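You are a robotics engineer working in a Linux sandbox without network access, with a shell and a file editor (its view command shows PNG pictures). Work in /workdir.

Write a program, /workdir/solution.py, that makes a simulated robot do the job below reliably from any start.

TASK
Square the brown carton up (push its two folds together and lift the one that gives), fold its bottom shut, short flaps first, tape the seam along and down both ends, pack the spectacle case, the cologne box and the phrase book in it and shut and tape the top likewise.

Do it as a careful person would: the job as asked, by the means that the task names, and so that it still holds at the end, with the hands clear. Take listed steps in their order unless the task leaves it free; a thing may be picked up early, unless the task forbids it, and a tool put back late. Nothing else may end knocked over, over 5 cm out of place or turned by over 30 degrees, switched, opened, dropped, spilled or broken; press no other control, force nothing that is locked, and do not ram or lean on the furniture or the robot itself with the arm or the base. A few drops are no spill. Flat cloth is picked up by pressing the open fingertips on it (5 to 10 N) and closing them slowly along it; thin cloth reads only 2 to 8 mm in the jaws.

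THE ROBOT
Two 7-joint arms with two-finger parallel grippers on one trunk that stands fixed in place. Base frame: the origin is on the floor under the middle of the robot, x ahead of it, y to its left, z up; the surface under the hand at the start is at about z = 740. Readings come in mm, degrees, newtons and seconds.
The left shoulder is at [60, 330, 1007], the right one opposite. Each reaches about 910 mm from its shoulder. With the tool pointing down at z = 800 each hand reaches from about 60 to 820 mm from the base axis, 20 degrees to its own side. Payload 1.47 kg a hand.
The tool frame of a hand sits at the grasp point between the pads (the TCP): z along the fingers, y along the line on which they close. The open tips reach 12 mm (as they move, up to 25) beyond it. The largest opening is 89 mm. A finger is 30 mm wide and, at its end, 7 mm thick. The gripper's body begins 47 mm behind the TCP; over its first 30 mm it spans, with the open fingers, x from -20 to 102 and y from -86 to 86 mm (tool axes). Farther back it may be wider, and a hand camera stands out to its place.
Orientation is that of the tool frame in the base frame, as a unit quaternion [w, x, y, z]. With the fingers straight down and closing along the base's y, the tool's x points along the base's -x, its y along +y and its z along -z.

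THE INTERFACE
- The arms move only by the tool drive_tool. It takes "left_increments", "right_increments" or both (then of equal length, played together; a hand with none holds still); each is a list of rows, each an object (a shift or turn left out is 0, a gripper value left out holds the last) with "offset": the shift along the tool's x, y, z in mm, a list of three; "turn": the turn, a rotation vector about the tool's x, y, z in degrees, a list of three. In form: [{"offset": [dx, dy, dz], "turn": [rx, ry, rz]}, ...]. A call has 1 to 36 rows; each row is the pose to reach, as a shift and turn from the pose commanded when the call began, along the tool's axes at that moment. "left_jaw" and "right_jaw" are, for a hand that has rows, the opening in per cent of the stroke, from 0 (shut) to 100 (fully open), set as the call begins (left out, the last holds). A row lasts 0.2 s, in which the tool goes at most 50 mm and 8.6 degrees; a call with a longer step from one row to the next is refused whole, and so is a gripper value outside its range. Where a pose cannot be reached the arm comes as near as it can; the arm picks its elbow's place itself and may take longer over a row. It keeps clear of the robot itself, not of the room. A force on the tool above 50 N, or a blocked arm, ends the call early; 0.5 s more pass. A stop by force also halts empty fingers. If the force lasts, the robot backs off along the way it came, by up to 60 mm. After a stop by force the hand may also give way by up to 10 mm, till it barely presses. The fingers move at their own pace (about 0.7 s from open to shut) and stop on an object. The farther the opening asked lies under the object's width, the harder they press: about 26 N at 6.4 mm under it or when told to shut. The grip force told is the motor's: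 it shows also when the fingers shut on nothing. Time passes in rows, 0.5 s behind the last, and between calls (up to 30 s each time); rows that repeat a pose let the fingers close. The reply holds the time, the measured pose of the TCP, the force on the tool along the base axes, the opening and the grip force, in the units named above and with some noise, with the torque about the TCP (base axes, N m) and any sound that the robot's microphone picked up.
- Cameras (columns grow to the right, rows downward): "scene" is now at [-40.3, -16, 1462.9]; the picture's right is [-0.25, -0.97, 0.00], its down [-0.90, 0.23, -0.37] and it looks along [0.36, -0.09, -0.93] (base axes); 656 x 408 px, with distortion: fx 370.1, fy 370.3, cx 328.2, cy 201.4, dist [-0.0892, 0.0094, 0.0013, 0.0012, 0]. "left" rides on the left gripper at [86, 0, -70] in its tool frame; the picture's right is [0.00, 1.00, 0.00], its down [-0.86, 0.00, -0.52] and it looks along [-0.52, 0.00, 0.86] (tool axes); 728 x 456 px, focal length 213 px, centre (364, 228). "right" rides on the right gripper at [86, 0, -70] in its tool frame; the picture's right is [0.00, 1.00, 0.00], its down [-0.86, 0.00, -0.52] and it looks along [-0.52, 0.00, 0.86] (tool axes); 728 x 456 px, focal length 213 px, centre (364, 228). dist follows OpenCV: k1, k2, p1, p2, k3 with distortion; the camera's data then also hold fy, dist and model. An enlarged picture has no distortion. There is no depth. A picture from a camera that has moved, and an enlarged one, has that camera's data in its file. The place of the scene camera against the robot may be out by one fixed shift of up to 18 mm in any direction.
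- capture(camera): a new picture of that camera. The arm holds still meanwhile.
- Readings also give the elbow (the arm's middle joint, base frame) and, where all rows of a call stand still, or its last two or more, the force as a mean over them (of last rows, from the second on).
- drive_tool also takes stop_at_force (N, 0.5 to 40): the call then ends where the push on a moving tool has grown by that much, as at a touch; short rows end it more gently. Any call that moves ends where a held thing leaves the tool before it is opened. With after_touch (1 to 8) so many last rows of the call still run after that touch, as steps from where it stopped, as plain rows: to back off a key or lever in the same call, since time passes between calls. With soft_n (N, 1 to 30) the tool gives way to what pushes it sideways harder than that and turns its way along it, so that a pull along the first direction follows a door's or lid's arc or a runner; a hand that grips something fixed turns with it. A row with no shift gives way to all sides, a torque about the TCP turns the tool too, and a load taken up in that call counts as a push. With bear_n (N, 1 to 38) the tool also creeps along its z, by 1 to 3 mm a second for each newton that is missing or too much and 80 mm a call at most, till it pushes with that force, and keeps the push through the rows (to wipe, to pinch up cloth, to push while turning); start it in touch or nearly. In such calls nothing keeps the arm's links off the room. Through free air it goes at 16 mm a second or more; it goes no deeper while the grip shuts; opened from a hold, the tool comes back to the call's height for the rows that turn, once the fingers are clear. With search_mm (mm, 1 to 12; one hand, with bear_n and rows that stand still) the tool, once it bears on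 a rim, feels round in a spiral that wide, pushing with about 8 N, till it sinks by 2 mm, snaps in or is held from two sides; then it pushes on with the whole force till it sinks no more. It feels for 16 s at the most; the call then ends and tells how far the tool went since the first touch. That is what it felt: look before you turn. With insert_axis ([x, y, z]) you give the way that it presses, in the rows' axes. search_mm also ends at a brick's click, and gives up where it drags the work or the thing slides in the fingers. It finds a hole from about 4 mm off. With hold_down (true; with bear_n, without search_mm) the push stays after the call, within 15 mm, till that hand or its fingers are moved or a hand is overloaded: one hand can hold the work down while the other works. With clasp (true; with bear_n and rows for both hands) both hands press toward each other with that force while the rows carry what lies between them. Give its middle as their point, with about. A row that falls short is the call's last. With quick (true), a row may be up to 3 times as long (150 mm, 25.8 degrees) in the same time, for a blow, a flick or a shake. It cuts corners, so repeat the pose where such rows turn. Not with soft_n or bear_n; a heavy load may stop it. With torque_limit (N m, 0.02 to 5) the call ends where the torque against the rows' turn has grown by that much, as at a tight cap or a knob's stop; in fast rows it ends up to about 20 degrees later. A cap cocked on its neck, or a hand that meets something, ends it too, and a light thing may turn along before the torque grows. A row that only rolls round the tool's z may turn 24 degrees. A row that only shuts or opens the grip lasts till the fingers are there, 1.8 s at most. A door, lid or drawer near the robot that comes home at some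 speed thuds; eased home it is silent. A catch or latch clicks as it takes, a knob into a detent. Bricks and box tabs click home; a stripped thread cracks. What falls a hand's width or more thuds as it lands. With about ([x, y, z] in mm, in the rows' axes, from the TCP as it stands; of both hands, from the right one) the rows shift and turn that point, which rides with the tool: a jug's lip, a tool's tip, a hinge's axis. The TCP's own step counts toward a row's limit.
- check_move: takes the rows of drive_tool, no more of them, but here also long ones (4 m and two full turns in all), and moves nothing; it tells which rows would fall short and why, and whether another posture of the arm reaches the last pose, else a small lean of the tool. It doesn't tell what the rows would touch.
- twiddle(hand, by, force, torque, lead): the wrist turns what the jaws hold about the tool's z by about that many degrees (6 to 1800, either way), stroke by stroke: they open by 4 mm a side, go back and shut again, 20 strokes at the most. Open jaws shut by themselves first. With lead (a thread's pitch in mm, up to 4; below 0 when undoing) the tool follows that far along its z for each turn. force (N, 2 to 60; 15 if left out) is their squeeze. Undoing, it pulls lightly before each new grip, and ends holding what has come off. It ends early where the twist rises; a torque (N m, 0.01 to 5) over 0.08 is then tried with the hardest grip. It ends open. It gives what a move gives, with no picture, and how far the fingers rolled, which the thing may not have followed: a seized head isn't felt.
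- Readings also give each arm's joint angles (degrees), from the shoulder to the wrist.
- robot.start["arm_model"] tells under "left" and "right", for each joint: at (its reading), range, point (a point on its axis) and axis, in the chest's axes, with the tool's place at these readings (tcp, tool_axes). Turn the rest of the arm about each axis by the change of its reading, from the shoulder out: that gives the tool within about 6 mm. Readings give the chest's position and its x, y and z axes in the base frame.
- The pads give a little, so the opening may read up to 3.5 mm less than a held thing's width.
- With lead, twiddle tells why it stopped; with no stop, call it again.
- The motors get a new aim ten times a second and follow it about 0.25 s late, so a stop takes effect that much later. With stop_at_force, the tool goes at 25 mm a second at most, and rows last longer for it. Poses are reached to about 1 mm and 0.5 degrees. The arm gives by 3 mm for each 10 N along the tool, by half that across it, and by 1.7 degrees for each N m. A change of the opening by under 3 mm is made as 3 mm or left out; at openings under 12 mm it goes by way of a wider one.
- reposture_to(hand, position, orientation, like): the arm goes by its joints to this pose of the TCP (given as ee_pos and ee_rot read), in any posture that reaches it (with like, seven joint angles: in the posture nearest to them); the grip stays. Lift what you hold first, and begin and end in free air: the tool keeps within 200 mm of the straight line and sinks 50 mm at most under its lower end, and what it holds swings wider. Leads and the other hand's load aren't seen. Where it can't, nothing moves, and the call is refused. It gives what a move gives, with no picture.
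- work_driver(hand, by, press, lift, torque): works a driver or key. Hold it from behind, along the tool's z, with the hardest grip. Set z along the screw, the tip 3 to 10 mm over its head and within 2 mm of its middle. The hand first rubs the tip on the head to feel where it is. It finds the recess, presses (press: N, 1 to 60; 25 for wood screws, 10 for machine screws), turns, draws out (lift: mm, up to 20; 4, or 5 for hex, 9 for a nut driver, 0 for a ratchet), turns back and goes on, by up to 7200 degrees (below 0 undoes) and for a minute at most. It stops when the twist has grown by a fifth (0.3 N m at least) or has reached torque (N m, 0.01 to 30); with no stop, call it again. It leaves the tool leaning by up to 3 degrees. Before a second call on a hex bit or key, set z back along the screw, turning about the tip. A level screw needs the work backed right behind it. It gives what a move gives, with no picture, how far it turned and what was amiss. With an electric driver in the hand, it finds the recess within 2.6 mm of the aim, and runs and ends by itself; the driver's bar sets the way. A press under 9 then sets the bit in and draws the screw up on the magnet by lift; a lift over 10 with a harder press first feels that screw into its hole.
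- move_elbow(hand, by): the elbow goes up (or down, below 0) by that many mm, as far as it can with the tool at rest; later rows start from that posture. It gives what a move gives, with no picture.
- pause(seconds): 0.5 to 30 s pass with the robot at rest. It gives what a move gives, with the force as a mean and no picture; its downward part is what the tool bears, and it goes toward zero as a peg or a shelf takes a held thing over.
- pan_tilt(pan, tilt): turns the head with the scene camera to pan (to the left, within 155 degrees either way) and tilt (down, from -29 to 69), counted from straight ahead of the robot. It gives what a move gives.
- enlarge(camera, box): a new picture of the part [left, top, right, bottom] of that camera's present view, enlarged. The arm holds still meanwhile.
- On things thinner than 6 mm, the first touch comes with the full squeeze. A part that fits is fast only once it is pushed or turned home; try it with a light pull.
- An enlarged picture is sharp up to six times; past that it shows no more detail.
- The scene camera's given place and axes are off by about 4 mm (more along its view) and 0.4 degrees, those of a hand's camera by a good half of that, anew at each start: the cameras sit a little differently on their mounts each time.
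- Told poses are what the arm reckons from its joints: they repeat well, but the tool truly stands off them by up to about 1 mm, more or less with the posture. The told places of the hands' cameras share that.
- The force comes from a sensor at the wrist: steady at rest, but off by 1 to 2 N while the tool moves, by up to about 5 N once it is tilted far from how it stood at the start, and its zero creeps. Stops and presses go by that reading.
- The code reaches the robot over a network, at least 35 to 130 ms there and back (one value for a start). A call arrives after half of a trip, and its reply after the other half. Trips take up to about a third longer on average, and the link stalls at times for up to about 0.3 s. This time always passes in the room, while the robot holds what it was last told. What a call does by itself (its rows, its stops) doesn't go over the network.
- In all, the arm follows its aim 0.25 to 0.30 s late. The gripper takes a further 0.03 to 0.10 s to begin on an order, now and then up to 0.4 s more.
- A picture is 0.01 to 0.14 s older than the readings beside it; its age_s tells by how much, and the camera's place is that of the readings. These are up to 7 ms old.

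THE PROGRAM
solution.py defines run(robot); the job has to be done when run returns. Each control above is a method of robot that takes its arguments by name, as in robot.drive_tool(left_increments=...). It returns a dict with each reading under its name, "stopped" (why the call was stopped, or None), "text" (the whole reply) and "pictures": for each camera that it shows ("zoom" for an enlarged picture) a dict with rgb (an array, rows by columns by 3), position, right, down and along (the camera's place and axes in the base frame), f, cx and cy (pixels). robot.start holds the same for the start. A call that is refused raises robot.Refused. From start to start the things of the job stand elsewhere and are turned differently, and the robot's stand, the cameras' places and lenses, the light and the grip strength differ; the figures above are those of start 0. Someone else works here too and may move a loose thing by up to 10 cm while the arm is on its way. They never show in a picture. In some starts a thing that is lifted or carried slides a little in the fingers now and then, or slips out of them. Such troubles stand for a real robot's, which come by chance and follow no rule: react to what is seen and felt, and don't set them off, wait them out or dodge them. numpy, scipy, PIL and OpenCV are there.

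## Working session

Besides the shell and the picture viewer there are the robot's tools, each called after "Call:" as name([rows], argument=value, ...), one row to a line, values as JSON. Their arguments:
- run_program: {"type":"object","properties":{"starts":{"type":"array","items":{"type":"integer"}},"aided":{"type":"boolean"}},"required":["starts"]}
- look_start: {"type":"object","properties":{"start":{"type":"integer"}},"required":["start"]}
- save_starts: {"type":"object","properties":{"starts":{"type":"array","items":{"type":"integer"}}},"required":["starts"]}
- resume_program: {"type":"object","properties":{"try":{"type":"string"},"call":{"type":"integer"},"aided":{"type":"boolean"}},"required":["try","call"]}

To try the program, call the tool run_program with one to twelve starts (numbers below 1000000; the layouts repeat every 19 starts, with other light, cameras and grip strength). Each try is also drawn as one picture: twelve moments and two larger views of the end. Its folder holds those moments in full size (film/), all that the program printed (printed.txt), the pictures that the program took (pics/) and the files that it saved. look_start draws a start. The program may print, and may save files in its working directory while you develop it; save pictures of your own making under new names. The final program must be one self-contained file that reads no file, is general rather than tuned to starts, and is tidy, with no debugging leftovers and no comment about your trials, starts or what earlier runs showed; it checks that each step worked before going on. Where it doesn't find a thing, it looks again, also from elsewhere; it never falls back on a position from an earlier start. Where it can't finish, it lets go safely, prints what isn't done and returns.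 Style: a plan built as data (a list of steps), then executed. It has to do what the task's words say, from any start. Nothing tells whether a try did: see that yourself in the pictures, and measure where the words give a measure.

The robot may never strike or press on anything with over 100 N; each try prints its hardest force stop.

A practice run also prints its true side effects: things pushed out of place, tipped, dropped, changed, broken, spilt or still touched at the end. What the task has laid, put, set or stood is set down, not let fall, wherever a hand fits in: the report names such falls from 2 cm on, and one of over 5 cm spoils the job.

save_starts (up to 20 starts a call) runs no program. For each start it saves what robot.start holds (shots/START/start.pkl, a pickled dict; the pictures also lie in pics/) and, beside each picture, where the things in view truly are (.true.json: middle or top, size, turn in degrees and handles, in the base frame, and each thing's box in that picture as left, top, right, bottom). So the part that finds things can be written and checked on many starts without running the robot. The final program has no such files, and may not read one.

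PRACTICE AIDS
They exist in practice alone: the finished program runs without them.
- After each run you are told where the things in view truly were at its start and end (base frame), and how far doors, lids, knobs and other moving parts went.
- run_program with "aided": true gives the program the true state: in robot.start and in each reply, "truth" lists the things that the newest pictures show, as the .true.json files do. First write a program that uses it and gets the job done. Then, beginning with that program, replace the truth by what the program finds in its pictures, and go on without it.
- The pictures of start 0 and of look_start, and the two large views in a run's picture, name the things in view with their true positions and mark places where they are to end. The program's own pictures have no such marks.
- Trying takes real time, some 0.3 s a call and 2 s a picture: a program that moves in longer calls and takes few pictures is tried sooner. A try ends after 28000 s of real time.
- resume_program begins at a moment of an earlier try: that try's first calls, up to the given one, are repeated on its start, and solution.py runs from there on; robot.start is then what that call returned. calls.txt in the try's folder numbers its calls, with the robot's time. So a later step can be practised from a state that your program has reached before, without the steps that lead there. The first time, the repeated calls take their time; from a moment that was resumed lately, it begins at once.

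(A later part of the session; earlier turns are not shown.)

View /tmp/s.png

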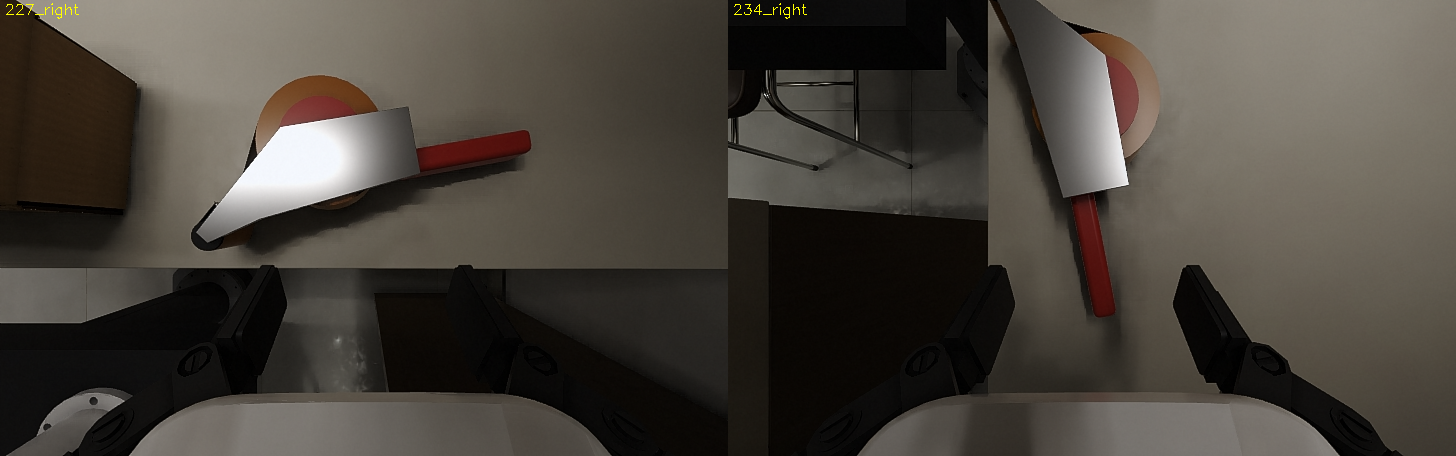

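```bash
cd /workdir; ls; wc -l src/*.py
```

```text
dev
pics
runs
shots
solution.py
src
start0
  149 src/1_geom.py
  354 src/2_arms.py
  110 src/3_shapes.py
  211 src/4_eyes.py
  120 src/5_poses.py
  587 src/6_job.py
 1531 total
```

```bash
cd /workdir; cat src/1_geom.py src/2_arms.py
```

```text
"""Squares up a flat carton, shuts and tapes its bottom, packs it, shuts and tapes its top.

Lengths are in mm, angles in degrees, forces in N. A thing's frame has its origin on the
table and z up; the carton's y runs along its seam to the robot's left.
"""
import math
import re
from contextlib import suppress
from dataclasses import dataclass
from functools import partial
from itertools import product
from typing import Callable, NamedTuple

import cv2
import numpy as np
from scipy.optimize import minimize
from scipy.spatial.transform import Rotation

X, Y, Z = np.eye(3)
SIDE = {'left': 1, 'right': -1}
OTHER = {'left': 'right', 'right': 'left'}
TABLE = 740.0


class Trouble(Exception):
    """A step did not work out."""


class Hindered(Trouble):
    """A move ended before its goal."""


def require(condition, complaint):
    if not condition:
        raise Trouble(complaint)


# ------------------------------------------------------------------ geometry

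def vec(*values):
    return np.array(values, float)


def unit(v):
    return v / np.linalg.norm(v)


def cos_sin(angle):
    return math.cos(math.radians(angle)), math.sin(math.radians(angle))


def turn(axis, angle):
    return Rotation.from_rotvec(axis * angle, degrees=True).as_matrix()


def turn_between(a, b):
    """Rotation vector from orientation a to b, in a's axes."""
    return Rotation.from_matrix(a.T @ b).as_rotvec(degrees=True)


def axes(z, x):
    """Orientation with this z axis and its x axis as near to x as it can be."""
    z = unit(z)
    x = unit(x - z * (x @ z))
    return np.column_stack([x, np.cross(z, x), z])


def sweep(first, last, step):
    return np.linspace(first, last, max(2, math.ceil(abs(last - first) / step) + 1))


class Pose(NamedTuple):
    p: np.ndarray
    R: np.ndarray

    def __matmul__(self, other):
        return Pose(self.p + self.R @ other.p, self.R @ other.R)

    def inverse(self):
        return Pose(-self.R.T @ self.p, self.R.T)

    def place(self, points):
        return self.p + points @ self.R.T

    def moved(self, offset):
        return Pose(self.p + offset, self.R)

    def at_height(self, z):
        return Pose(vec(self.p[0], self.p[1], z), self.R)

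    def toward(self, other, part):
        rotation = Rotation.from_rotvec(part * turn_between(self.R, other.R), degrees=True)
        return Pose(self.p + part * (other.p - self.p), self.R @ rotation.as_matrix())

    def gap(self, other):
        """Distance and angle to another pose."""
        return np.linalg.norm(other.p - self.p), np.linalg.norm(turn_between(self.R, other.R))

    @property
    def yaw(self):
        return math.degrees(math.atan2(self.R[1, 0], self.R[0, 0]))


def turned(axis, angle):
    return Pose(np.zeros(3), turn(axis, angle))


STILL = turned(Z, 0)


def on_table(x, y, yaw=0.0):
    return Pose(vec(x, y, TABLE), turn(Z, yaw))


def either_way(pose):
    return pose, pose @ turned(Z, 180)


def block(x, y, z):
    """The corners of a box with these ranges."""
    return np.array(list(product(x, y, z)), float)


def clearance(points, pose, corners):
    """How far the points stay off the box that encloses these corners in a frame; below zero inside it."""
    local = pose.inverse().place(points)
    return np.maximum(corners.min(0) - local, local - corners.max(0)).max(1).min()


def in_turn(*moves):
    """Equally long ways from moves made one after another; a hand with no part in a move waits."""
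    ways = {hand: [] for hand in moves[0]}
    for move in moves:
        count = len(next(iter(move.values())))
        for hand, way in ways.items():
            way += move.get(hand) or [way[-1]] * count
    return ways


def fill_in(ways, step, twist):
    """Splits the legs of equally long lists of poses into rows that are played together."""
    rows = [[] for _ in ways]
    for i in range(1, len(ways[0])):
        gaps = [way[i - 1].gap(way[i]) for way in ways]
        count = max(1, math.ceil(max(max(d / step, a / twist) for d, a in gaps) - 1e-6))
        for row, way in zip(rows, ways):
            row += [way[i - 1].toward(way[i], (k + 1) / count) for k in range(count)]
    return rows


# ------------------------------------------------------------------ the arms

STROKE = 88.7
FINGER_HALF_WIDTH, FINGER_THICKNESS = 15.0, 7.0
WRIST_TO_TCP, EASY_REACH = 247.0, 625.0
TRAVEL_HEIGHT, MIDLINE, ELBOW_ROOM = TABLE + 390, -230.0, 220.0
MAST = np.linspace(vec(-90, 0, TABLE), vec(-60, 0, TABLE + 720), 12)
CAMERA = vec(90, 0, -80)
# An arm is reckoned as a chain of points from the shoulder over the TCP to the camera.
ELBOW, WRIST, GRIPPER, TCP = 4, 10, 12, 15
LINK_POINTS = np.array([np.interp(np.arange(17), [0, ELBOW, WRIST, 11, TCP, 16], knot) for knot in np.eye(6)]).T


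def tip_reach(opening):
    """How far the fingertips stand out beyond the TCP."""
    return float(np.interp(opening, [0, 20, 44.5, 55, 64, STROKE], [24.5, 25.2, 23.7, 22.3, 20.6, 12.3]))


def fingertips(point, R, opening, x=0.0, y=0.0):
    """Tool pose that has the spot (x, y) of the fingertips' plane at a point."""
    return Pose(point - R @ vec(x, y, tip_reach(opening)), R)


def hand_parts(opening):
    """Boxes round the gripper's body, its camera, its fingers and their knuckles."""
    half = opening / 2
    finger = [block((-17, 17), (half - 2, half + 14), (-22, tip_reach(opening) + 2)), block((-16, 16), (half, half + 45), (-55, -30))]
    return [block((-45, 31), (-56, 56), (-68, -46)), block((65, 110), (-20, 20), (-105, -60)),
            *[part * vec(1, side, 1) for side in (1, -1) for part in finger]]


def fault(margin, comfortable):
    """Nothing for a comfortable margin, one for no margin, and steeply more beyond."""
    return np.maximum(1 - margin / comfortable, 0) ** 4


class Postures(NamedTuple):
    """Postures in which an arm can begin a way."""
    faults: np.ndarray
    joints: np.ndarray
    links: np.ndarray    # by posture, moment and point of the chain


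class Arm:
    """Kinematics of one arm, to choose a posture that lasts through a whole way."""

    def __init__(self, start, hand):
        model, chest = start['arm_model'][hand], np.array(start['chest axes'])
        self.side = SIDE[hand]
        self.at, self.limits = np.array(model['at']), np.array(model['range'])
        self.points = start['chest position'] + np.array(model['point']) @ chest
        self.axes = np.array([unit(a) for a in np.array(model['axis']) @ chest])
        self.tool = Pose(start['chest position'] + np.array(model['tcp']) @ chest,
                         (np.array(model['tool_axes']) @ chest).T)
        self.seeds = np.random.default_rng(0).uniform(
            [-120, -50, -120, 70, -90, -20, -160], [120, 50, 120, 160, 90, 110, 160], (120, 7))

    def in_reach(self, pose):
        """The pose, drawn toward the shoulder as far as the arm's length asks."""
        out = pose.place(-WRIST_TO_TCP * Z) - self.points[1]
        reach = EASY_REACH + 50 * np.linalg.norm(np.cross(unit(out), pose.R[:, 2])) ** 2
        excess = np.linalg.norm(out[:2]) - math.sqrt(max(reach ** 2 - out[2] ** 2, 0))
        return pose.moved(-max(excess, 0) * unit(out * (X + Y)))

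    def forward(self, joints):
        """TCP, tool axes, joint points and joint axes for rows of joint angles."""
        R, t = np.tile(np.eye(3), (len(joints), 1, 1)), np.zeros((len(joints), 3))
        points, directions = [], []
        for point, axis, angle in zip(self.points, self.axes, np.radians(joints - self.at).T):
            points.append(R @ point + t)
            directions.append(R @ axis)
            R = R @ Rotation.from_rotvec(angle[:, None] * axis).as_matrix()
            t = points[-1] - R @ point
        return R @ self.tool.p + t, R @ self.tool.R, np.stack(points, 1), np.stack(directions, 1)

    def solve(self, joints, pose, rounds):
        """Least joint motion toward a pose; also gives what is still missing."""
        for _ in range(rounds):
            p, R, points, directions = self.forward(joints)
            error = np.hstack([pose.p - p, 300 * Rotation.from_matrix(pose.R @ R.swapaxes(1, 2)).as_rotvec()])
            jacobian = np.concatenate([np.cross(directions, p[:, None] - points), 300 * directions], 2)
            gram = jacobian.swapaxes(1, 2) @ jacobian + 100 * np.eye(6)
            change = np.degrees(jacobian @ np.linalg.solve(gram, error[..., None]))[..., 0]
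            change *= np.minimum(1, 20 / (np.abs(change).max(1, keepdims=True) + 1e-9))
            joints = np.clip(joints + change, *self.limits.T)
        return joints, np.linalg.norm(error, axis=1)

    def skeleton(self, joints):
        """The chain of points for rows of joint angles."""
        p, R, points, _ = self.forward(joints)
        knots = np.stack([*points.swapaxes(0, 1)[1:6:2], p - WRIST_TO_TCP * R[:, :, 2], p, p + R @ CAMERA], 1)
        return np.einsum('ij,njk->nik', LINK_POINTS, knots)

    @staticmethod
    def crowding(links, room):
        """How badly the links come near the furniture, the arm's own column and the mast."""
        arm = links[:, :, ELBOW:GRIPPER + 2]
        beside_column = links[:, :, WRIST] - links[:, :, 0]
        beside_column[..., 2] = np.maximum(beside_column[..., 2], 0)
        return (fault((arm[..., 2] - 50 - np.maximum(room.height(arm, 62), TABLE + 60)).min((1, 2)), 60)
                + fault(np.linalg.norm(beside_column, axis=2).min(1) - 140, 60)
                + fault(np.linalg.norm(arm[..., None, :] - MAST, axis=4).min((1, 2, 3)) - 95, 60))

    def postures(self, rows, present, room, settled):
        """Plays the rows from many postures, or from the present one alone, and keeps the best."""
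        first = present[None]
        if not settled:
            first, missing = self.solve(np.vstack([first, self.seeds]), rows[0], 40)
            first = first[missing <= max(2, missing.min())]
        joints, links, to_limit, short = first, [], [], []
        for pose in rows:
            joints, missing = self.solve(joints, pose, 4)
            links.append(self.skeleton(joints))
            to_limit.append(np.minimum(joints - self.limits[:, 0], self.limits[:, 1] - joints).min(1))
            short.append(missing)
        links = np.stack(links, 1)
        faults = (fault(np.min(to_limit, 0) - 4, 30) + np.max(short, 0) / 2 + self.crowding(links, room)
                  + (first[:, 2] / 200) ** 2 + np.abs(first - present).sum(1) / 2000)
        best = np.argsort(faults)[:30]
        return Postures(faults[best], first[best], links[best].astype(np.float32))


class Grip(NamedTuple):
    tool: Pose       # in the thing's frame
    hover: Pose      # from where the hand's camera looks for the thing
    width: float     # of the thing between the pads
    wide: float      # the opening on the way down
    tight: float     # the opening that is asked for to hold it


@dataclass
class Load:
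    hand: str
    name: str
    grip: Grip
    opening: float
    first_seen: Pose = None    # the thing in the tool's frame, before it was lifted
    slid: Pose = STILL         # what the tool has to make up for since then


class Hands:
    """Moves both hands through poses given in the base frame."""

    def __init__(self, robot):
        self.robot, self.reply = robot, robot.start
        self.arms = {hand: Arm(robot.start, hand) for hand in SIDE}
        self.aim = {hand: self.pose(hand) for hand in SIDE}
        self.zero = {hand: np.zeros(3) for hand in SIDE}
        self.load = None

    def call(self, name, **arguments):
        try:
            reply = getattr(self.robot, name)(**arguments)
        except self.robot.Refused as refusal:
            raise Trouble(f'{name} was refused: {refusal}') from refusal
        if 'left_ee_pos' in reply:
            self.reply = reply
        return reply

    def pose(self, hand):
        w, x, y, z = self.reply[hand + '_ee_rot']
        return Pose(np.array(self.reply[hand + '_ee_pos']), Rotation.from_quat([x, y, z, w]).as_matrix())

    def joints(self, hand):
        return np.array(self.reply[hand + '_joint angles'])

    def opening(self, hand):
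        return self.reply[hand + '_width']

    def force(self, hand):
        return np.array(self.reply[hand + '_contact_force']) - self.zero[hand]

    def wait(self, seconds):
        self.call('pause', seconds=seconds)

    def tare(self, *hands):
        self.wait(0.5)
        for hand in hands:
            self.zero[hand] = self.zero[hand] + self.force(hand)

    def increments(self, rows):
        return {hand + '_increments': [{'offset': (self.aim[hand].inverse() @ pose).p.tolist(),
                                        'turn': turn_between(self.aim[hand].R, pose.R).tolist()} for pose in poses]
                for hand, poses in rows.items()}

    def play(self, rows, openings=None, **options):
        """Plays equally long lists of poses; tells whether a touch ended them."""
        count = len(next(iter(rows.values())))
        jaws = {hand + '_jaw': min(100.0, 100 * width / STROKE) for hand, width in (openings or {}).items()}
        for first in range(0, count, 36):
            increments = self.increments({hand: poses[first:first + 36] for hand, poses in rows.items()})
            reply = self.call('drive_tool', **increments, **(jaws if first == 0 else {}), **options)
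            stop = reply['stopped'] or ('a pose is out of reach' if 'out of reach' in reply['text'] else None)
            wanted = {hand: rows.get(hand, [self.aim[hand]] * count) for hand in SIDE}
            self.aim = {hand: self.pose(hand) if stop else wanted[hand][:first + 36][-1] for hand in SIDE}
            self.check_load()
            if stop and 'changed' in stop:
                return True
            if stop:
                # Open fingers that come off the flaps are reported like a lost load.
                where = re.search(r'stopped in row (\d+) .*the held thing left', reply['text'])
                if not where:
                    raise Hindered(stop)
                row = min(first + int(where[1]), count) - 1
                return self.move({hand: poses[row:] for hand, poses in wanted.items()}, 45, 8, **options)
        return False

    def grip(self, hand, name, grip):
        self.set_jaws({hand: grip.tight})
        self.load = Load(hand, name, grip, self.opening(hand))

    def let_go(self, opening):
        hand, self.load = self.load.hand, None
        self.set_jaws({hand: opening})

    def holds(self, hand):
        return self.load is not None and self.load.hand == hand

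    def slid(self, hand):
        return self.load.slid if self.holds(hand) else STILL

    def check_load(self):
        load = self.load
        if load and self.opening(load.hand) < load.opening - 3.5:
            self.load = None
            raise Trouble(f'the {load.name} slipped out of the fingers')

    def ease_off(self):
        """Gives way to whatever the hands bear on."""
        for _ in range(4):
            pushes = {hand: self.force(hand) for hand in SIDE if np.linalg.norm(self.force(hand)) > 9}
            if pushes:
                self.shift({hand: 8 * unit(push) for hand, push in pushes.items()}, 4)

    def move(self, ways, step=35, twist=7, openings=None, **options):
        """Takes each hand through its pose or list of poses."""
        ways = {hand: [self.aim[hand]] + ([way] if isinstance(way, Pose) else list(way))
                for hand, way in ways.items()}
        return self.play(dict(zip(ways, fill_in(list(ways.values()), step, twist))), openings, **options)

    def feel_way(self, ways, step=15):
        """Moves slowly where nothing should be met."""
        require(not self.move(ways, step, stop_at_force=10), 'something is in the way')

    def shift(self, offsets, step=35, **options):
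        return self.move({hand: self.aim[hand].moved(offset) for hand, offset in offsets.items()}, step, **options)

    def set_jaws(self, openings):
        self.play({hand: [self.aim[hand]] for hand in openings}, openings)

    def press(self, directions, newtons, stiffness, reach=25):
        """Feeds each hand along its direction till it pushes with that force."""
        fed = dict.fromkeys(directions, 0.0)
        for _ in range(14):
            lack = {hand: newtons + self.force(hand) @ way for hand, way in directions.items()}
            if max(map(abs, lack.values())) < 0.7 + 0.1 * newtons:
                return
            feed = {hand: float(np.clip(lack[hand] / stiffness, -6, 6)) for hand in directions}
            fed = {hand: fed[hand] + feed[hand] for hand in directions}
            require(max(fed.values()) < reach, 'nothing pushes back where the carton should be')
            self.play({hand: [self.aim[hand].moved(feed[hand] * way * part) for part in (0.5, 1, 1, 1)]
                       for hand, way in directions.items()})
        raise Trouble('the push does not settle')

    def aloft(self, hand, pose):
        """The pose at a height where neither the hand nor its load can swing into anything, and that on its own side."""
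        over = pose.at_height(TRAVEL_HEIGHT + (80 if self.holds(hand) else 0))
        intrusion = max(0, ELBOW_ROOM - SIDE[hand] * (pose.p[1] - MIDLINE))
        return [self.arms[hand].in_reach(over.moved(aside * SIDE[hand] * Y)) for aside in (0, intrusion)]

    def withdraw(self, **options):
        """Takes both hands straight up and then apart; where the arms hinder each other, a little apart first."""
        for sidestep in (0, 40, 80):
            first = {hand: self.aim[hand].moved(sidestep * vec(0, side, 0.3)) for hand, side in SIDE.items()}
            ways = {hand: [pose] + self.aloft(hand, pose) for hand, pose in first.items()}
            ways = {hand: way for hand, way in ways.items() if self.aim[hand].gap(way[-1])[0] > 2}
            with suppress(Hindered):
                if not (ways and self.move(ways, 45, **options)):
                    return
            self.ease_off()
        raise Trouble('the hands cannot be withdrawn')

    def back_out(self):
        """Withdraws by feel, as it is not known what the hands are near."""
        self.ease_off()
        self.withdraw(stop_at_force=15)

    def rows_from_aloft(self, ways):
        ways = {hand: self.aloft(hand, way[0])[::-1] + way for hand, way in ways.items()}
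        return {hand: way[:1] + rows for (hand, way), rows in zip(ways.items(), fill_in(list(ways.values()), 60, 15))}

    def fault_of(self, hand, way, room):
        """How badly a way suits an arm that has the room to itself."""
        return self.arms[hand].postures(self.rows_from_aloft({hand: way})[hand], self.joints(hand), room, False).faults[0]

    def rank_postures(self, hand, rows, room, settled):
        """An arm's postures for rows that are played beside the other arm's, and their faults."""
        own, other = (self.arms[side].postures(rows.get(side, [self.aim[side]]), self.joints(side), room, fixed)
                      for side, fixed in ((hand, False), (OTHER[hand], OTHER[hand] in settled)))
        faults = own.faults.copy()
        for i, links in enumerate(own.links):
            gaps = np.linalg.norm(links[:, 2:, None] - other.links[:, :, None, 2:], axis=4)
            gaps[:, :, GRIPPER - 1:, GRIPPER - 1:] = np.inf
            faults[i] += np.min(fault(gaps.min((1, 2, 3)) - 95, 70) + other.faults - other.faults.min())
        return own.joints, faults

    def reposture(self, hand, pose, joints):
        """Tells whether the arm got to the pose, if not in that posture then in its present one."""
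        x, y, z, w = Rotation.from_matrix(pose.R).as_quat().tolist()
        try:
            reply = self.call('reposture_to', hand=hand, position=pose.p.tolist(), orientation=[w, x, y, z],
                              like=joints.tolist())
        except Trouble:
            if self.falling_short({hand: [pose]}):
                return False
            self.move({hand: pose}, 45)
            return True
        self.aim[hand] = self.pose(hand) if reply['stopped'] else pose
        self.check_load()
        require(not reply['stopped'], reply['stopped'])
        return True

    def falling_short(self, rows):
        """The hands that could not play their rows to the end."""
        picks = np.unique(np.linspace(0, len(next(iter(rows.values()))) - 1, 36).round().astype(int))
        verdict = self.call('check_move', **self.increments({hand: [rows[hand][i] for i in picks] for hand in rows}))['text']
        return [hand for hand in rows if f'{hand} hand would fall short' in verdict]

    def begin(self, ways, room):
        """Brings hands high over the first poses of their ways, in postures that last all along."""
        self.withdraw()
        rows, tried = self.rows_from_aloft(ways), {hand: [] for hand in ways}
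        unfit = list(ways)
        for _ in range(5):
            for hand in unfit.copy():
                joints, faults = self.rank_postures(hand, rows, room, SIDE.keys() - set(unfit))
                faults += sum(0.5 * (np.abs(joints - earlier).max(1) < 25) for earlier in tried[hand])
                tried[hand].append(joints[faults.argmin()])
                if self.reposture(hand, rows[hand][0], tried[hand][-1]):
                    unfit.remove(hand)
            unfit = unfit or self.falling_short(rows)
            if not unfit:
                self.move({hand: self.aloft(hand, way[0])[0] for hand, way in ways.items()}, 45)
                return
        raise Trouble(f'the {unfit[0]} arm has no posture for it')

    def outlines(self):
        """Convex bodies that enclose both arms."""
        bodies = []
        for hand, arm in self.arms.items():
            bodies += [self.pose(hand).place(part) for part in hand_parts(self.opening(hand))]
            bodies += [point + 52 * block(*[(-1, 1)] * 3) for point in arm.skeleton(self.joints(hand)[None])[0, :TCP - 1]]
        return bodies
```

```bash
cd /workdir; cat src/3_shapes.py src/4_eyes.py
```

```text
# ------------------------------------------------------------------ the things

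HALF_LENGTH, HALF_WIDTH, HALF_BOARD = 107.0, 72.0, 1.75
SHORT_HINGE, SHORT_FLAP, LONG_HINGE, LONG_FLAP = 44.0, 66.0, 48.0, 70.0
LONG_PANEL, SHORT_PANEL = 210.0, 140.0
# Height of the walls' middle in each attitude, and of the floor inside.
LYING, BOTTOM_UP, TOP_UP, FLOOR = 73.0, 119.0, 50.0, 8.0
ROLLER = 12.0
GUN = 'tape gun'


class Item(NamedTuple):
    colour: str
    size: tuple      # length, width, height
    coloured: float  # how far its colour reaches down its sides
    depth: float     # how far the fingertips reach down its sides
    seat: tuple      # its place along the carton and its height there
    hand_at: float   # the hand's place along the carton, where its camera clears the flaps


ITEMS = {
    'spectacle case': Item('red', (150, 54, 34), 30, 13, (0, FLOOR), 22),
    'cologne box': Item('blue', (100, 56, 36), 34, 24, (48, FLOOR + 34), 30),
    'phrase book': Item('green', (84, 58, 26), 2, 19, (-53, FLOOR + 34), -34),
}


def carton_faces(roll, corner=87.0, bottom=(90, 90), top=(0, 0)):
    """Walls and flaps, rolled from bottom up; a pair gives how far the short and the long flaps are folded."""
    c, s = cos_sin(corner)
    long = (LONG_PANEL / 2 + 3.7 * s) * Y
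    short = (SHORT_PANEL / 2 + 3.7 * s) * vec(s, -c, 0)
    faces = []
    for side in (1, -1):
        for kind, (middle, half, hinge, flap) in enumerate([(long, short, SHORT_HINGE, SHORT_FLAP),
                                                            (short, long, LONG_HINGE, LONG_FLAP)]):
            edge = side * middle + np.outer([1, -1], half)
            inward = -side * unit(middle - half * (middle @ half) / (half @ half))
            faces.append([edge + hinge * Z, edge - hinge * Z])
            for up, angles in ((Z, bottom), (-Z, top)):
                c, s = cos_sin(angles[kind])
                root = edge + np.outer([-4, 4], unit(half)) + (hinge + HALF_BOARD * abs(s)) * up
                faces.append([root, root + (flap + HALF_BOARD * s) * (c * up + s * inward)])
    faces = np.reshape(faces, (-1, 4, 3)) @ turn(Y, roll).T
    return faces + (4 * cos_sin(corner)[0] ** 2 - faces[..., 2].min()) * Z


def gun_disc(radius, heights):
    return np.array([vec(-105.3 + radius * c, 60.3 + radius * s, z)
                     for c, s in map(cos_sin, range(0, 360, 15)) for z in heights])


# The gun's frame lies under its roller, x pointing away from the handle.
GUN_HUB, GUN_HANDLE = gun_disc(36.7, [54]), block((-294, -164), (23.8, 43.8), (15, 44))
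GUN_OUTLINE = [np.vstack([gun_disc(54, [0, 56]), block((-14, 14), (-14, 28), (0, 58))]), GUN_HANDLE]


class Shape(NamedTuple):
    colour: str
    parts: Callable        # its convex parts, given how far its springy crease is off the usual angle
    yaws: range = range(-30, 31, 15)


def item_shape(item):
    length, width, height = item.size
    box = block((-length / 2, length / 2), (-width / 2, width / 2), (height - item.coloured, height))
    return Shape(item.colour, lambda bend: [box], range(0, 180, 30))


SHAPES = {
    'flat': Shape('card', lambda bend: carton_faces(-90, 2, (0, 0))),
    'tube': Shape('card', lambda bend: carton_faces(-90, 74 + bend, (0, 0))),
    'upended': Shape('card', lambda bend: carton_faces(0, bottom=(0, 0))),
    'bottom folded': Shape('card', lambda bend: carton_faces(0, bottom=(95, 52 + bend))),
    'bottom taped': Shape('card', lambda bend: carton_faces(0)),
    'on its side': Shape('card', lambda bend: carton_faces(90)),
    'open': Shape('card', lambda bend: carton_faces(180)),
    'flared': Shape('card', lambda bend: carton_faces(180, top=(0, bend - 43))),
    'top folded': Shape('card', lambda bend: carton_faces(180, top=(88, 52 + bend))),
    'top taped': Shape('card', lambda bend: carton_faces(180, top=(90, 90))),
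    GUN: Shape('red', lambda bend: [GUN_HUB, GUN_HANDLE], range(0, 360, 20)),
    **{name: item_shape(item) for name, item in ITEMS.items()},
}


def outline(name, pose=STILL):
    """The convex parts of a whole thing."""
    return [pose.place(part) for part in (GUN_OUTLINE if name == GUN else SHAPES[name].parts(0))]


def rim(name):
    """Points all round a thing, a little above the table."""
    edges = [np.linspace(part, np.roll(part, shift, 0), 5) for part in outline(name) for shift in (2, 4)]
    return np.vstack([edge.reshape(-1, 3) for edge in edges]) * (X + Y) + 10 * Z


class Room(NamedTuple):
    """The table's edges, and the foot and left end of what leans behind the things; a shelf may stand at the left."""
    front: float
    left: float
    back: float
    back_left: float

    def height(self, points, margin):
        """The height of the furniture under points that are to keep a margin from the shelf."""
        x, y = points[..., 0], points[..., 1]
        behind = np.clip(1.7 * (x - self.back) * (y < self.back_left + margin), 0, 275)
        return TABLE + np.where((x > self.front + 395 - margin) & (y > self.left + 25 - margin), 340, behind)



# ------------------------------------------------------------------ seeing

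# Colours as log(R / G) and log(G / B), counted from the table's; glossy things look paler under a sheen.
COLOURS = {'grey': [(0, 0)], 'card': [(0.24, 0.38)], 'tape': [(0.5, 0.85)], 'red': [(0.8, 0.02), (0.45, -0.04)],
           'blue': [(-0.33, -0.42), (-0.15, -0.21)], 'green': [(-0.38, 0.3), (-0.22, 0.16)]}
HEAD_POSES = [(-22, 56), (-22, 68), (0, 54), (-45, 54)]
ROUGH_FIT, GOOD_FIT = 0.3, 0.24


class View:
    """A picture, free of distortion, with each pixel's distance from the known colours."""

    def __init__(self, picture, hidden):
        rgb, f = np.asarray(picture['rgb'], np.uint8), picture['f']
        self.camera = Pose(np.array(picture['position']), np.column_stack([picture[k] for k in ('right', 'down', 'along')]))
        self.f, self.centre = f, vec(picture['cx'], picture['cy'])
        if picture.get('dist') is not None:
            self.f = 0.92 * f
            given, ideal = (np.array([[fx, 0, self.centre[0]], [0, fy, self.centre[1]], Z])
                            for fx, fy in ((f, picture.get('fy', f)), (self.f, self.f)))
            rgb = cv2.undistort(rgb, given, np.array(picture['dist'], float), None, ideal)
        rgb = cv2.GaussianBlur(rgb.astype(np.float32), (0, 0), 0.7)
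        self.light = rgb.max(2)
        self.trust = np.clip((self.light - 16) / 16, 0, 1)
        self.trust[self.mask([body for body in hidden if self.depth(body).min() > 15]) > 0] = 0
        tint = -np.diff(np.log(rgb + 4), axis=2)
        bright = tint[self.light * self.trust > 50]
        if len(bright) > 500:
            plain = np.linalg.norm(bright - np.percentile(bright, 25, 0), axis=1) < 0.15
            tint -= np.median(bright[plain] if plain.any() else bright, 0)
        self.distance = {name: np.min([cv2.magnitude(tint[..., 0] - a, tint[..., 1] - b) for a, b in shades], 0)
                         for name, shades in COLOURS.items()}

    def depth(self, points):
        return (points - self.camera.p) @ self.camera.R[:, 2]

    def project(self, points):
        local = (points - self.camera.p) @ self.camera.R
        return self.centre + self.f * local[..., :2] / np.maximum(local[..., 2:], 10)

    def on_level(self, pixels, z):
        rays = np.column_stack([(pixels - self.centre) / self.f, np.ones(len(pixels))]) @ self.camera.R.T
        return self.camera.p + rays * (z - self.camera.p[2]) / np.minimum(rays[:, 2:], -1e-3)

    def sample(self, image, points):
        """Values of an image at a grid of points in the base frame; nothing where they are out of view."""
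        return cv2.remap(image, self.project(points).astype(np.float32), None, cv2.INTER_LINEAR)

    def mask(self, bodies):
        mask = np.zeros(self.light.shape, np.uint8)
        for body in bodies:
            cv2.fillConvexPoly(mask, cv2.convexHull(np.int32(16 * self.project(body))), 1, shift=4)
        return mask

    def evidence(self, colour):
        """1 where a pixel has the colour, -1 where it has another, 0 where it says nothing."""
        other = np.min([distance for name, distance in self.distance.items() if name != colour], 0)
        evidence = np.clip((other - self.distance[colour]) / 0.2, -1, 1) * self.trust
        if colour == 'card':
            # Tape and packed things lie within the carton's outline.
            evidence[(evidence < 0) & (other < self.distance['grey'])] = 0
        return evidence


class Sighting(NamedTuple):
    pose: Pose
    bend: float
    misfit: float    # the share of the shape and its surroundings that looks otherwise


class Overlay:
    """Lays a shape over the patches of its colour. A state is four numbers, the last one a small deviation."""

    def __init__(self, name, views, pose_of):
        self.shape, self.views, self.pose_of = SHAPES[name], views, pose_of
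        self.sharp = [view.evidence(self.shape.colour) for view in views]
        self.soft = [cv2.GaussianBlur(evidence, (0, 0), 2) for evidence in self.sharp]

    def masks(self, state):
        pose = self.pose_of(*state)
        bodies = [pose.place(part) for part in self.shape.parts(np.clip(state[3], -25, 25))]
        return [view.mask(bodies) for view in self.views]

    def cost(self, state):
        return 0.02 * state[3] ** 2 - sum(cv2.mean(evidence, mask)[0] * cv2.countNonZero(mask)
                                          for evidence, mask in zip(self.soft, self.masks(state)))

    def settle(self, state, *sizes):
        for size in sizes:
            simplex = np.vstack([state, state + size * np.diag([1, 1, 0.6, 1])])
            state = minimize(self.cost, state, method='Nelder-Mead',
                             options={'initial_simplex': simplex, 'xatol': size / 25, 'fatol': np.inf, 'maxfev': 250}).x
        return state

    def misfit(self, state):
        agrees = differs = area = 0
        for evidence, mask in zip(self.sharp, self.masks(state)):
            core, near, far = (operation(mask, np.ones((size, size), np.uint8)) > 0
                               for operation, size in ((cv2.erode, 3), (cv2.dilate, 5), (cv2.dilate, 15)))
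            agrees += np.maximum(evidence[core], 0).sum()
            differs += np.maximum(-evidence[core], 0).sum() + np.maximum(evidence[far & ~near], 0).sum()
            area += core.sum()
        return 1.0 if agrees < max(100, 0.2 * area) else (differs + 0.02 * area) / (agrees + differs)

    def sighting(self, state):
        return Sighting(self.pose_of(*state), state[3], self.misfit(state))


def find(name, views, guess, reach):
    """The best match for a thing that stands as the guess does, within reach of it."""
    shape = SHAPES[name]
    middle = np.mean([part.mean(0) for part in shape.parts(0)][:None if shape.colour == 'card' else 1], 0)
    expected = guess.place(middle)

    def pose_of(x, y, yaw, _):
        return Pose(vec(x, y, guess.p[2]), turn(Z, yaw)) @ Pose(-middle * (X + Y), np.eye(3))

    def seeds(places):
        return [min((vec(*place[:2], guess.yaw + yaw, 0) for yaw in shape.yaws), key=overlay.cost) for place in places]

    overlay = Overlay(name, views, pose_of)
    starts = sorted(seeds(expected + block((0, -60, 60), (0, -60, 60), [0])), key=overlay.cost)[:3]
    for view, evidence in zip(views, overlay.soft):
        _, _, stats, centres = cv2.connectedComponentsWithStats(np.uint8(evidence > 0.3))
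        largest = [i for i in 1 + np.argsort(-stats[1:, cv2.CC_STAT_AREA])[:6] if stats[i, cv2.CC_STAT_AREA] > 60]
        starts += seeds(p for p in view.on_level(centres[largest], expected[2]) if np.linalg.norm(p - expected) < reach)
    states = [state for state in (overlay.settle(start, 16) for start in starts)
              if np.linalg.norm(state[:2] - expected[:2]) < reach]
    if not states:
        return Sighting(guess, 0.0, 1.0)
    state = overlay.settle(min(states, key=overlay.misfit), 6, 2)
    if name in ITEMS:
        state[2] = guess.yaw + (state[2] - guess.yaw + 90) % 180 - 90
    return overlay.sighting(state)


def find_in_hand(name, view, tool, grip):
    """The best match for a thing that was gripped so, and may have slid between the pads."""
    overlay = Overlay(name, [view], lambda x, z, angle, y: tool @ Pose(vec(x, y, z), turn(Y, angle)) @ grip.inverse())
    return overlay.sighting(min((overlay.settle(vec(0, 0, angle, 0), 8, 4, 1.5) for angle in (-20, 0, 20)), key=overlay.cost))


def find_room(view, flat, things):
    """The table's front and left edges, and the foot of whatever stands behind the things."""
    bodies = [part for name, pose in {**things, 'flat': flat}.items() for part in outline(name, pose)]
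    rightmost, leftmost = np.percentile(np.vstack(bodies)[:, 1], (0, 100))
    bare = np.uint8(view.trust > 0) & ~cv2.dilate(view.mask(bodies), np.ones((9, 9), np.uint8))

    def grid(xs, ys):
        return np.stack(np.broadcast_arrays(xs[:, None], ys, TABLE), 2)

    def edge(places, points):
        """Going outward, the first steep fall in brightness."""
        light = np.ma.array(view.sample(view.light, points), mask=view.sample(bare, points) == 0)
        fall = np.ma.median(light[:-2] - light[2:], 1).filled(0)
        return places[1 + np.argmax(fall >= 0.6 * fall.max())]

    xs = np.arange(flat.p[0], 120, -3)
    front = edge(xs, grid(xs, np.arange(rightmost, leftmost, 10)))
    ys = leftmost - 30 + np.arange(0, 300, 3)
    left = edge(ys, grid(front + np.arange(20, 330, 10), ys).swapaxes(0, 1))
    beyond = grid(np.arange(flat.p[0] + 190, 1000, 3), np.arange(-650, left - 30, 3))
    printed = cv2.erode(view.sample(bare & (view.evidence('card') > 0.5), beyond), np.ones((3, 3), np.uint8))
    if not printed.any():
        return Room(front, left, flat.p[0] + 120, left)
    return Room(front, left, beyond[printed > 0][:, 0].min() - 70, beyond[printed > 0][:, 1].max() + 28)


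def shows_tape(view, carton, points):
    """Whether each of these points of the carton has more of the tape's tint than the card on both sides of it."""
    across = carton.place(points[:, None] + np.outer([-12, -6, 6, 12, -52, -42, 42, 52], X))
    tint = view.sample(view.distance['card'] - view.distance['tape'], across)
    return np.all(np.median(tint[:, :4], 1) - np.median(tint[:, 4:], 1) > 0.25)


def area_inside(view, carton, colour):
    """Square millimetres of a colour that show through the mouth of the open carton."""
    mouth = carton.place(block((-HALF_WIDTH, HALF_WIDTH), (-HALF_LENGTH, HALF_LENGTH), [TOP_UP + SHORT_HINGE]))
    if view.depth(mouth).min() < 15:
        return 0.0
    return np.sum(view.evidence(colour)[view.mask([mouth]) > 0] > 0.5) * (view.depth(carton.p + TOP_UP * Z) / view.f) ** 2


class Eyes:
    def __init__(self, hands):
        self.hands = hands

    def view(self, camera, hidden=()):
        return View(self.hands.call('capture', camera=camera)['pictures'][camera], [*self.hands.outlines(), *hidden])

    def look(self, cameras):
        """Views in which the arms and their load say nothing."""
        load = self.hands.load
        held = outline(load.name, self.hands.pose(load.hand) @ (load.grip.tool @ load.slid).inverse()) if load else []
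        return [self.view(camera, held) for camera in cameras]

    def load_in_hand(self):
        """The load's pose in the tool's frame, or None."""
        load = self.hands.load
        tool = self.hands.pose(load.hand)
        sighting = find_in_hand(load.name, self.view(load.hand), tool, load.grip.tool)
        return tool.inverse() @ sighting.pose if sighting.misfit < ROUGH_FIT else None

    def watch_load(self):
        """Notes how far the load has slid, and gives that as a distance and an angle."""
        load, seen = self.hands.load, self.load_in_hand()
        if seen:
            load.slid = load.first_seen @ seen.inverse()
        return STILL.gap(load.slid)
```

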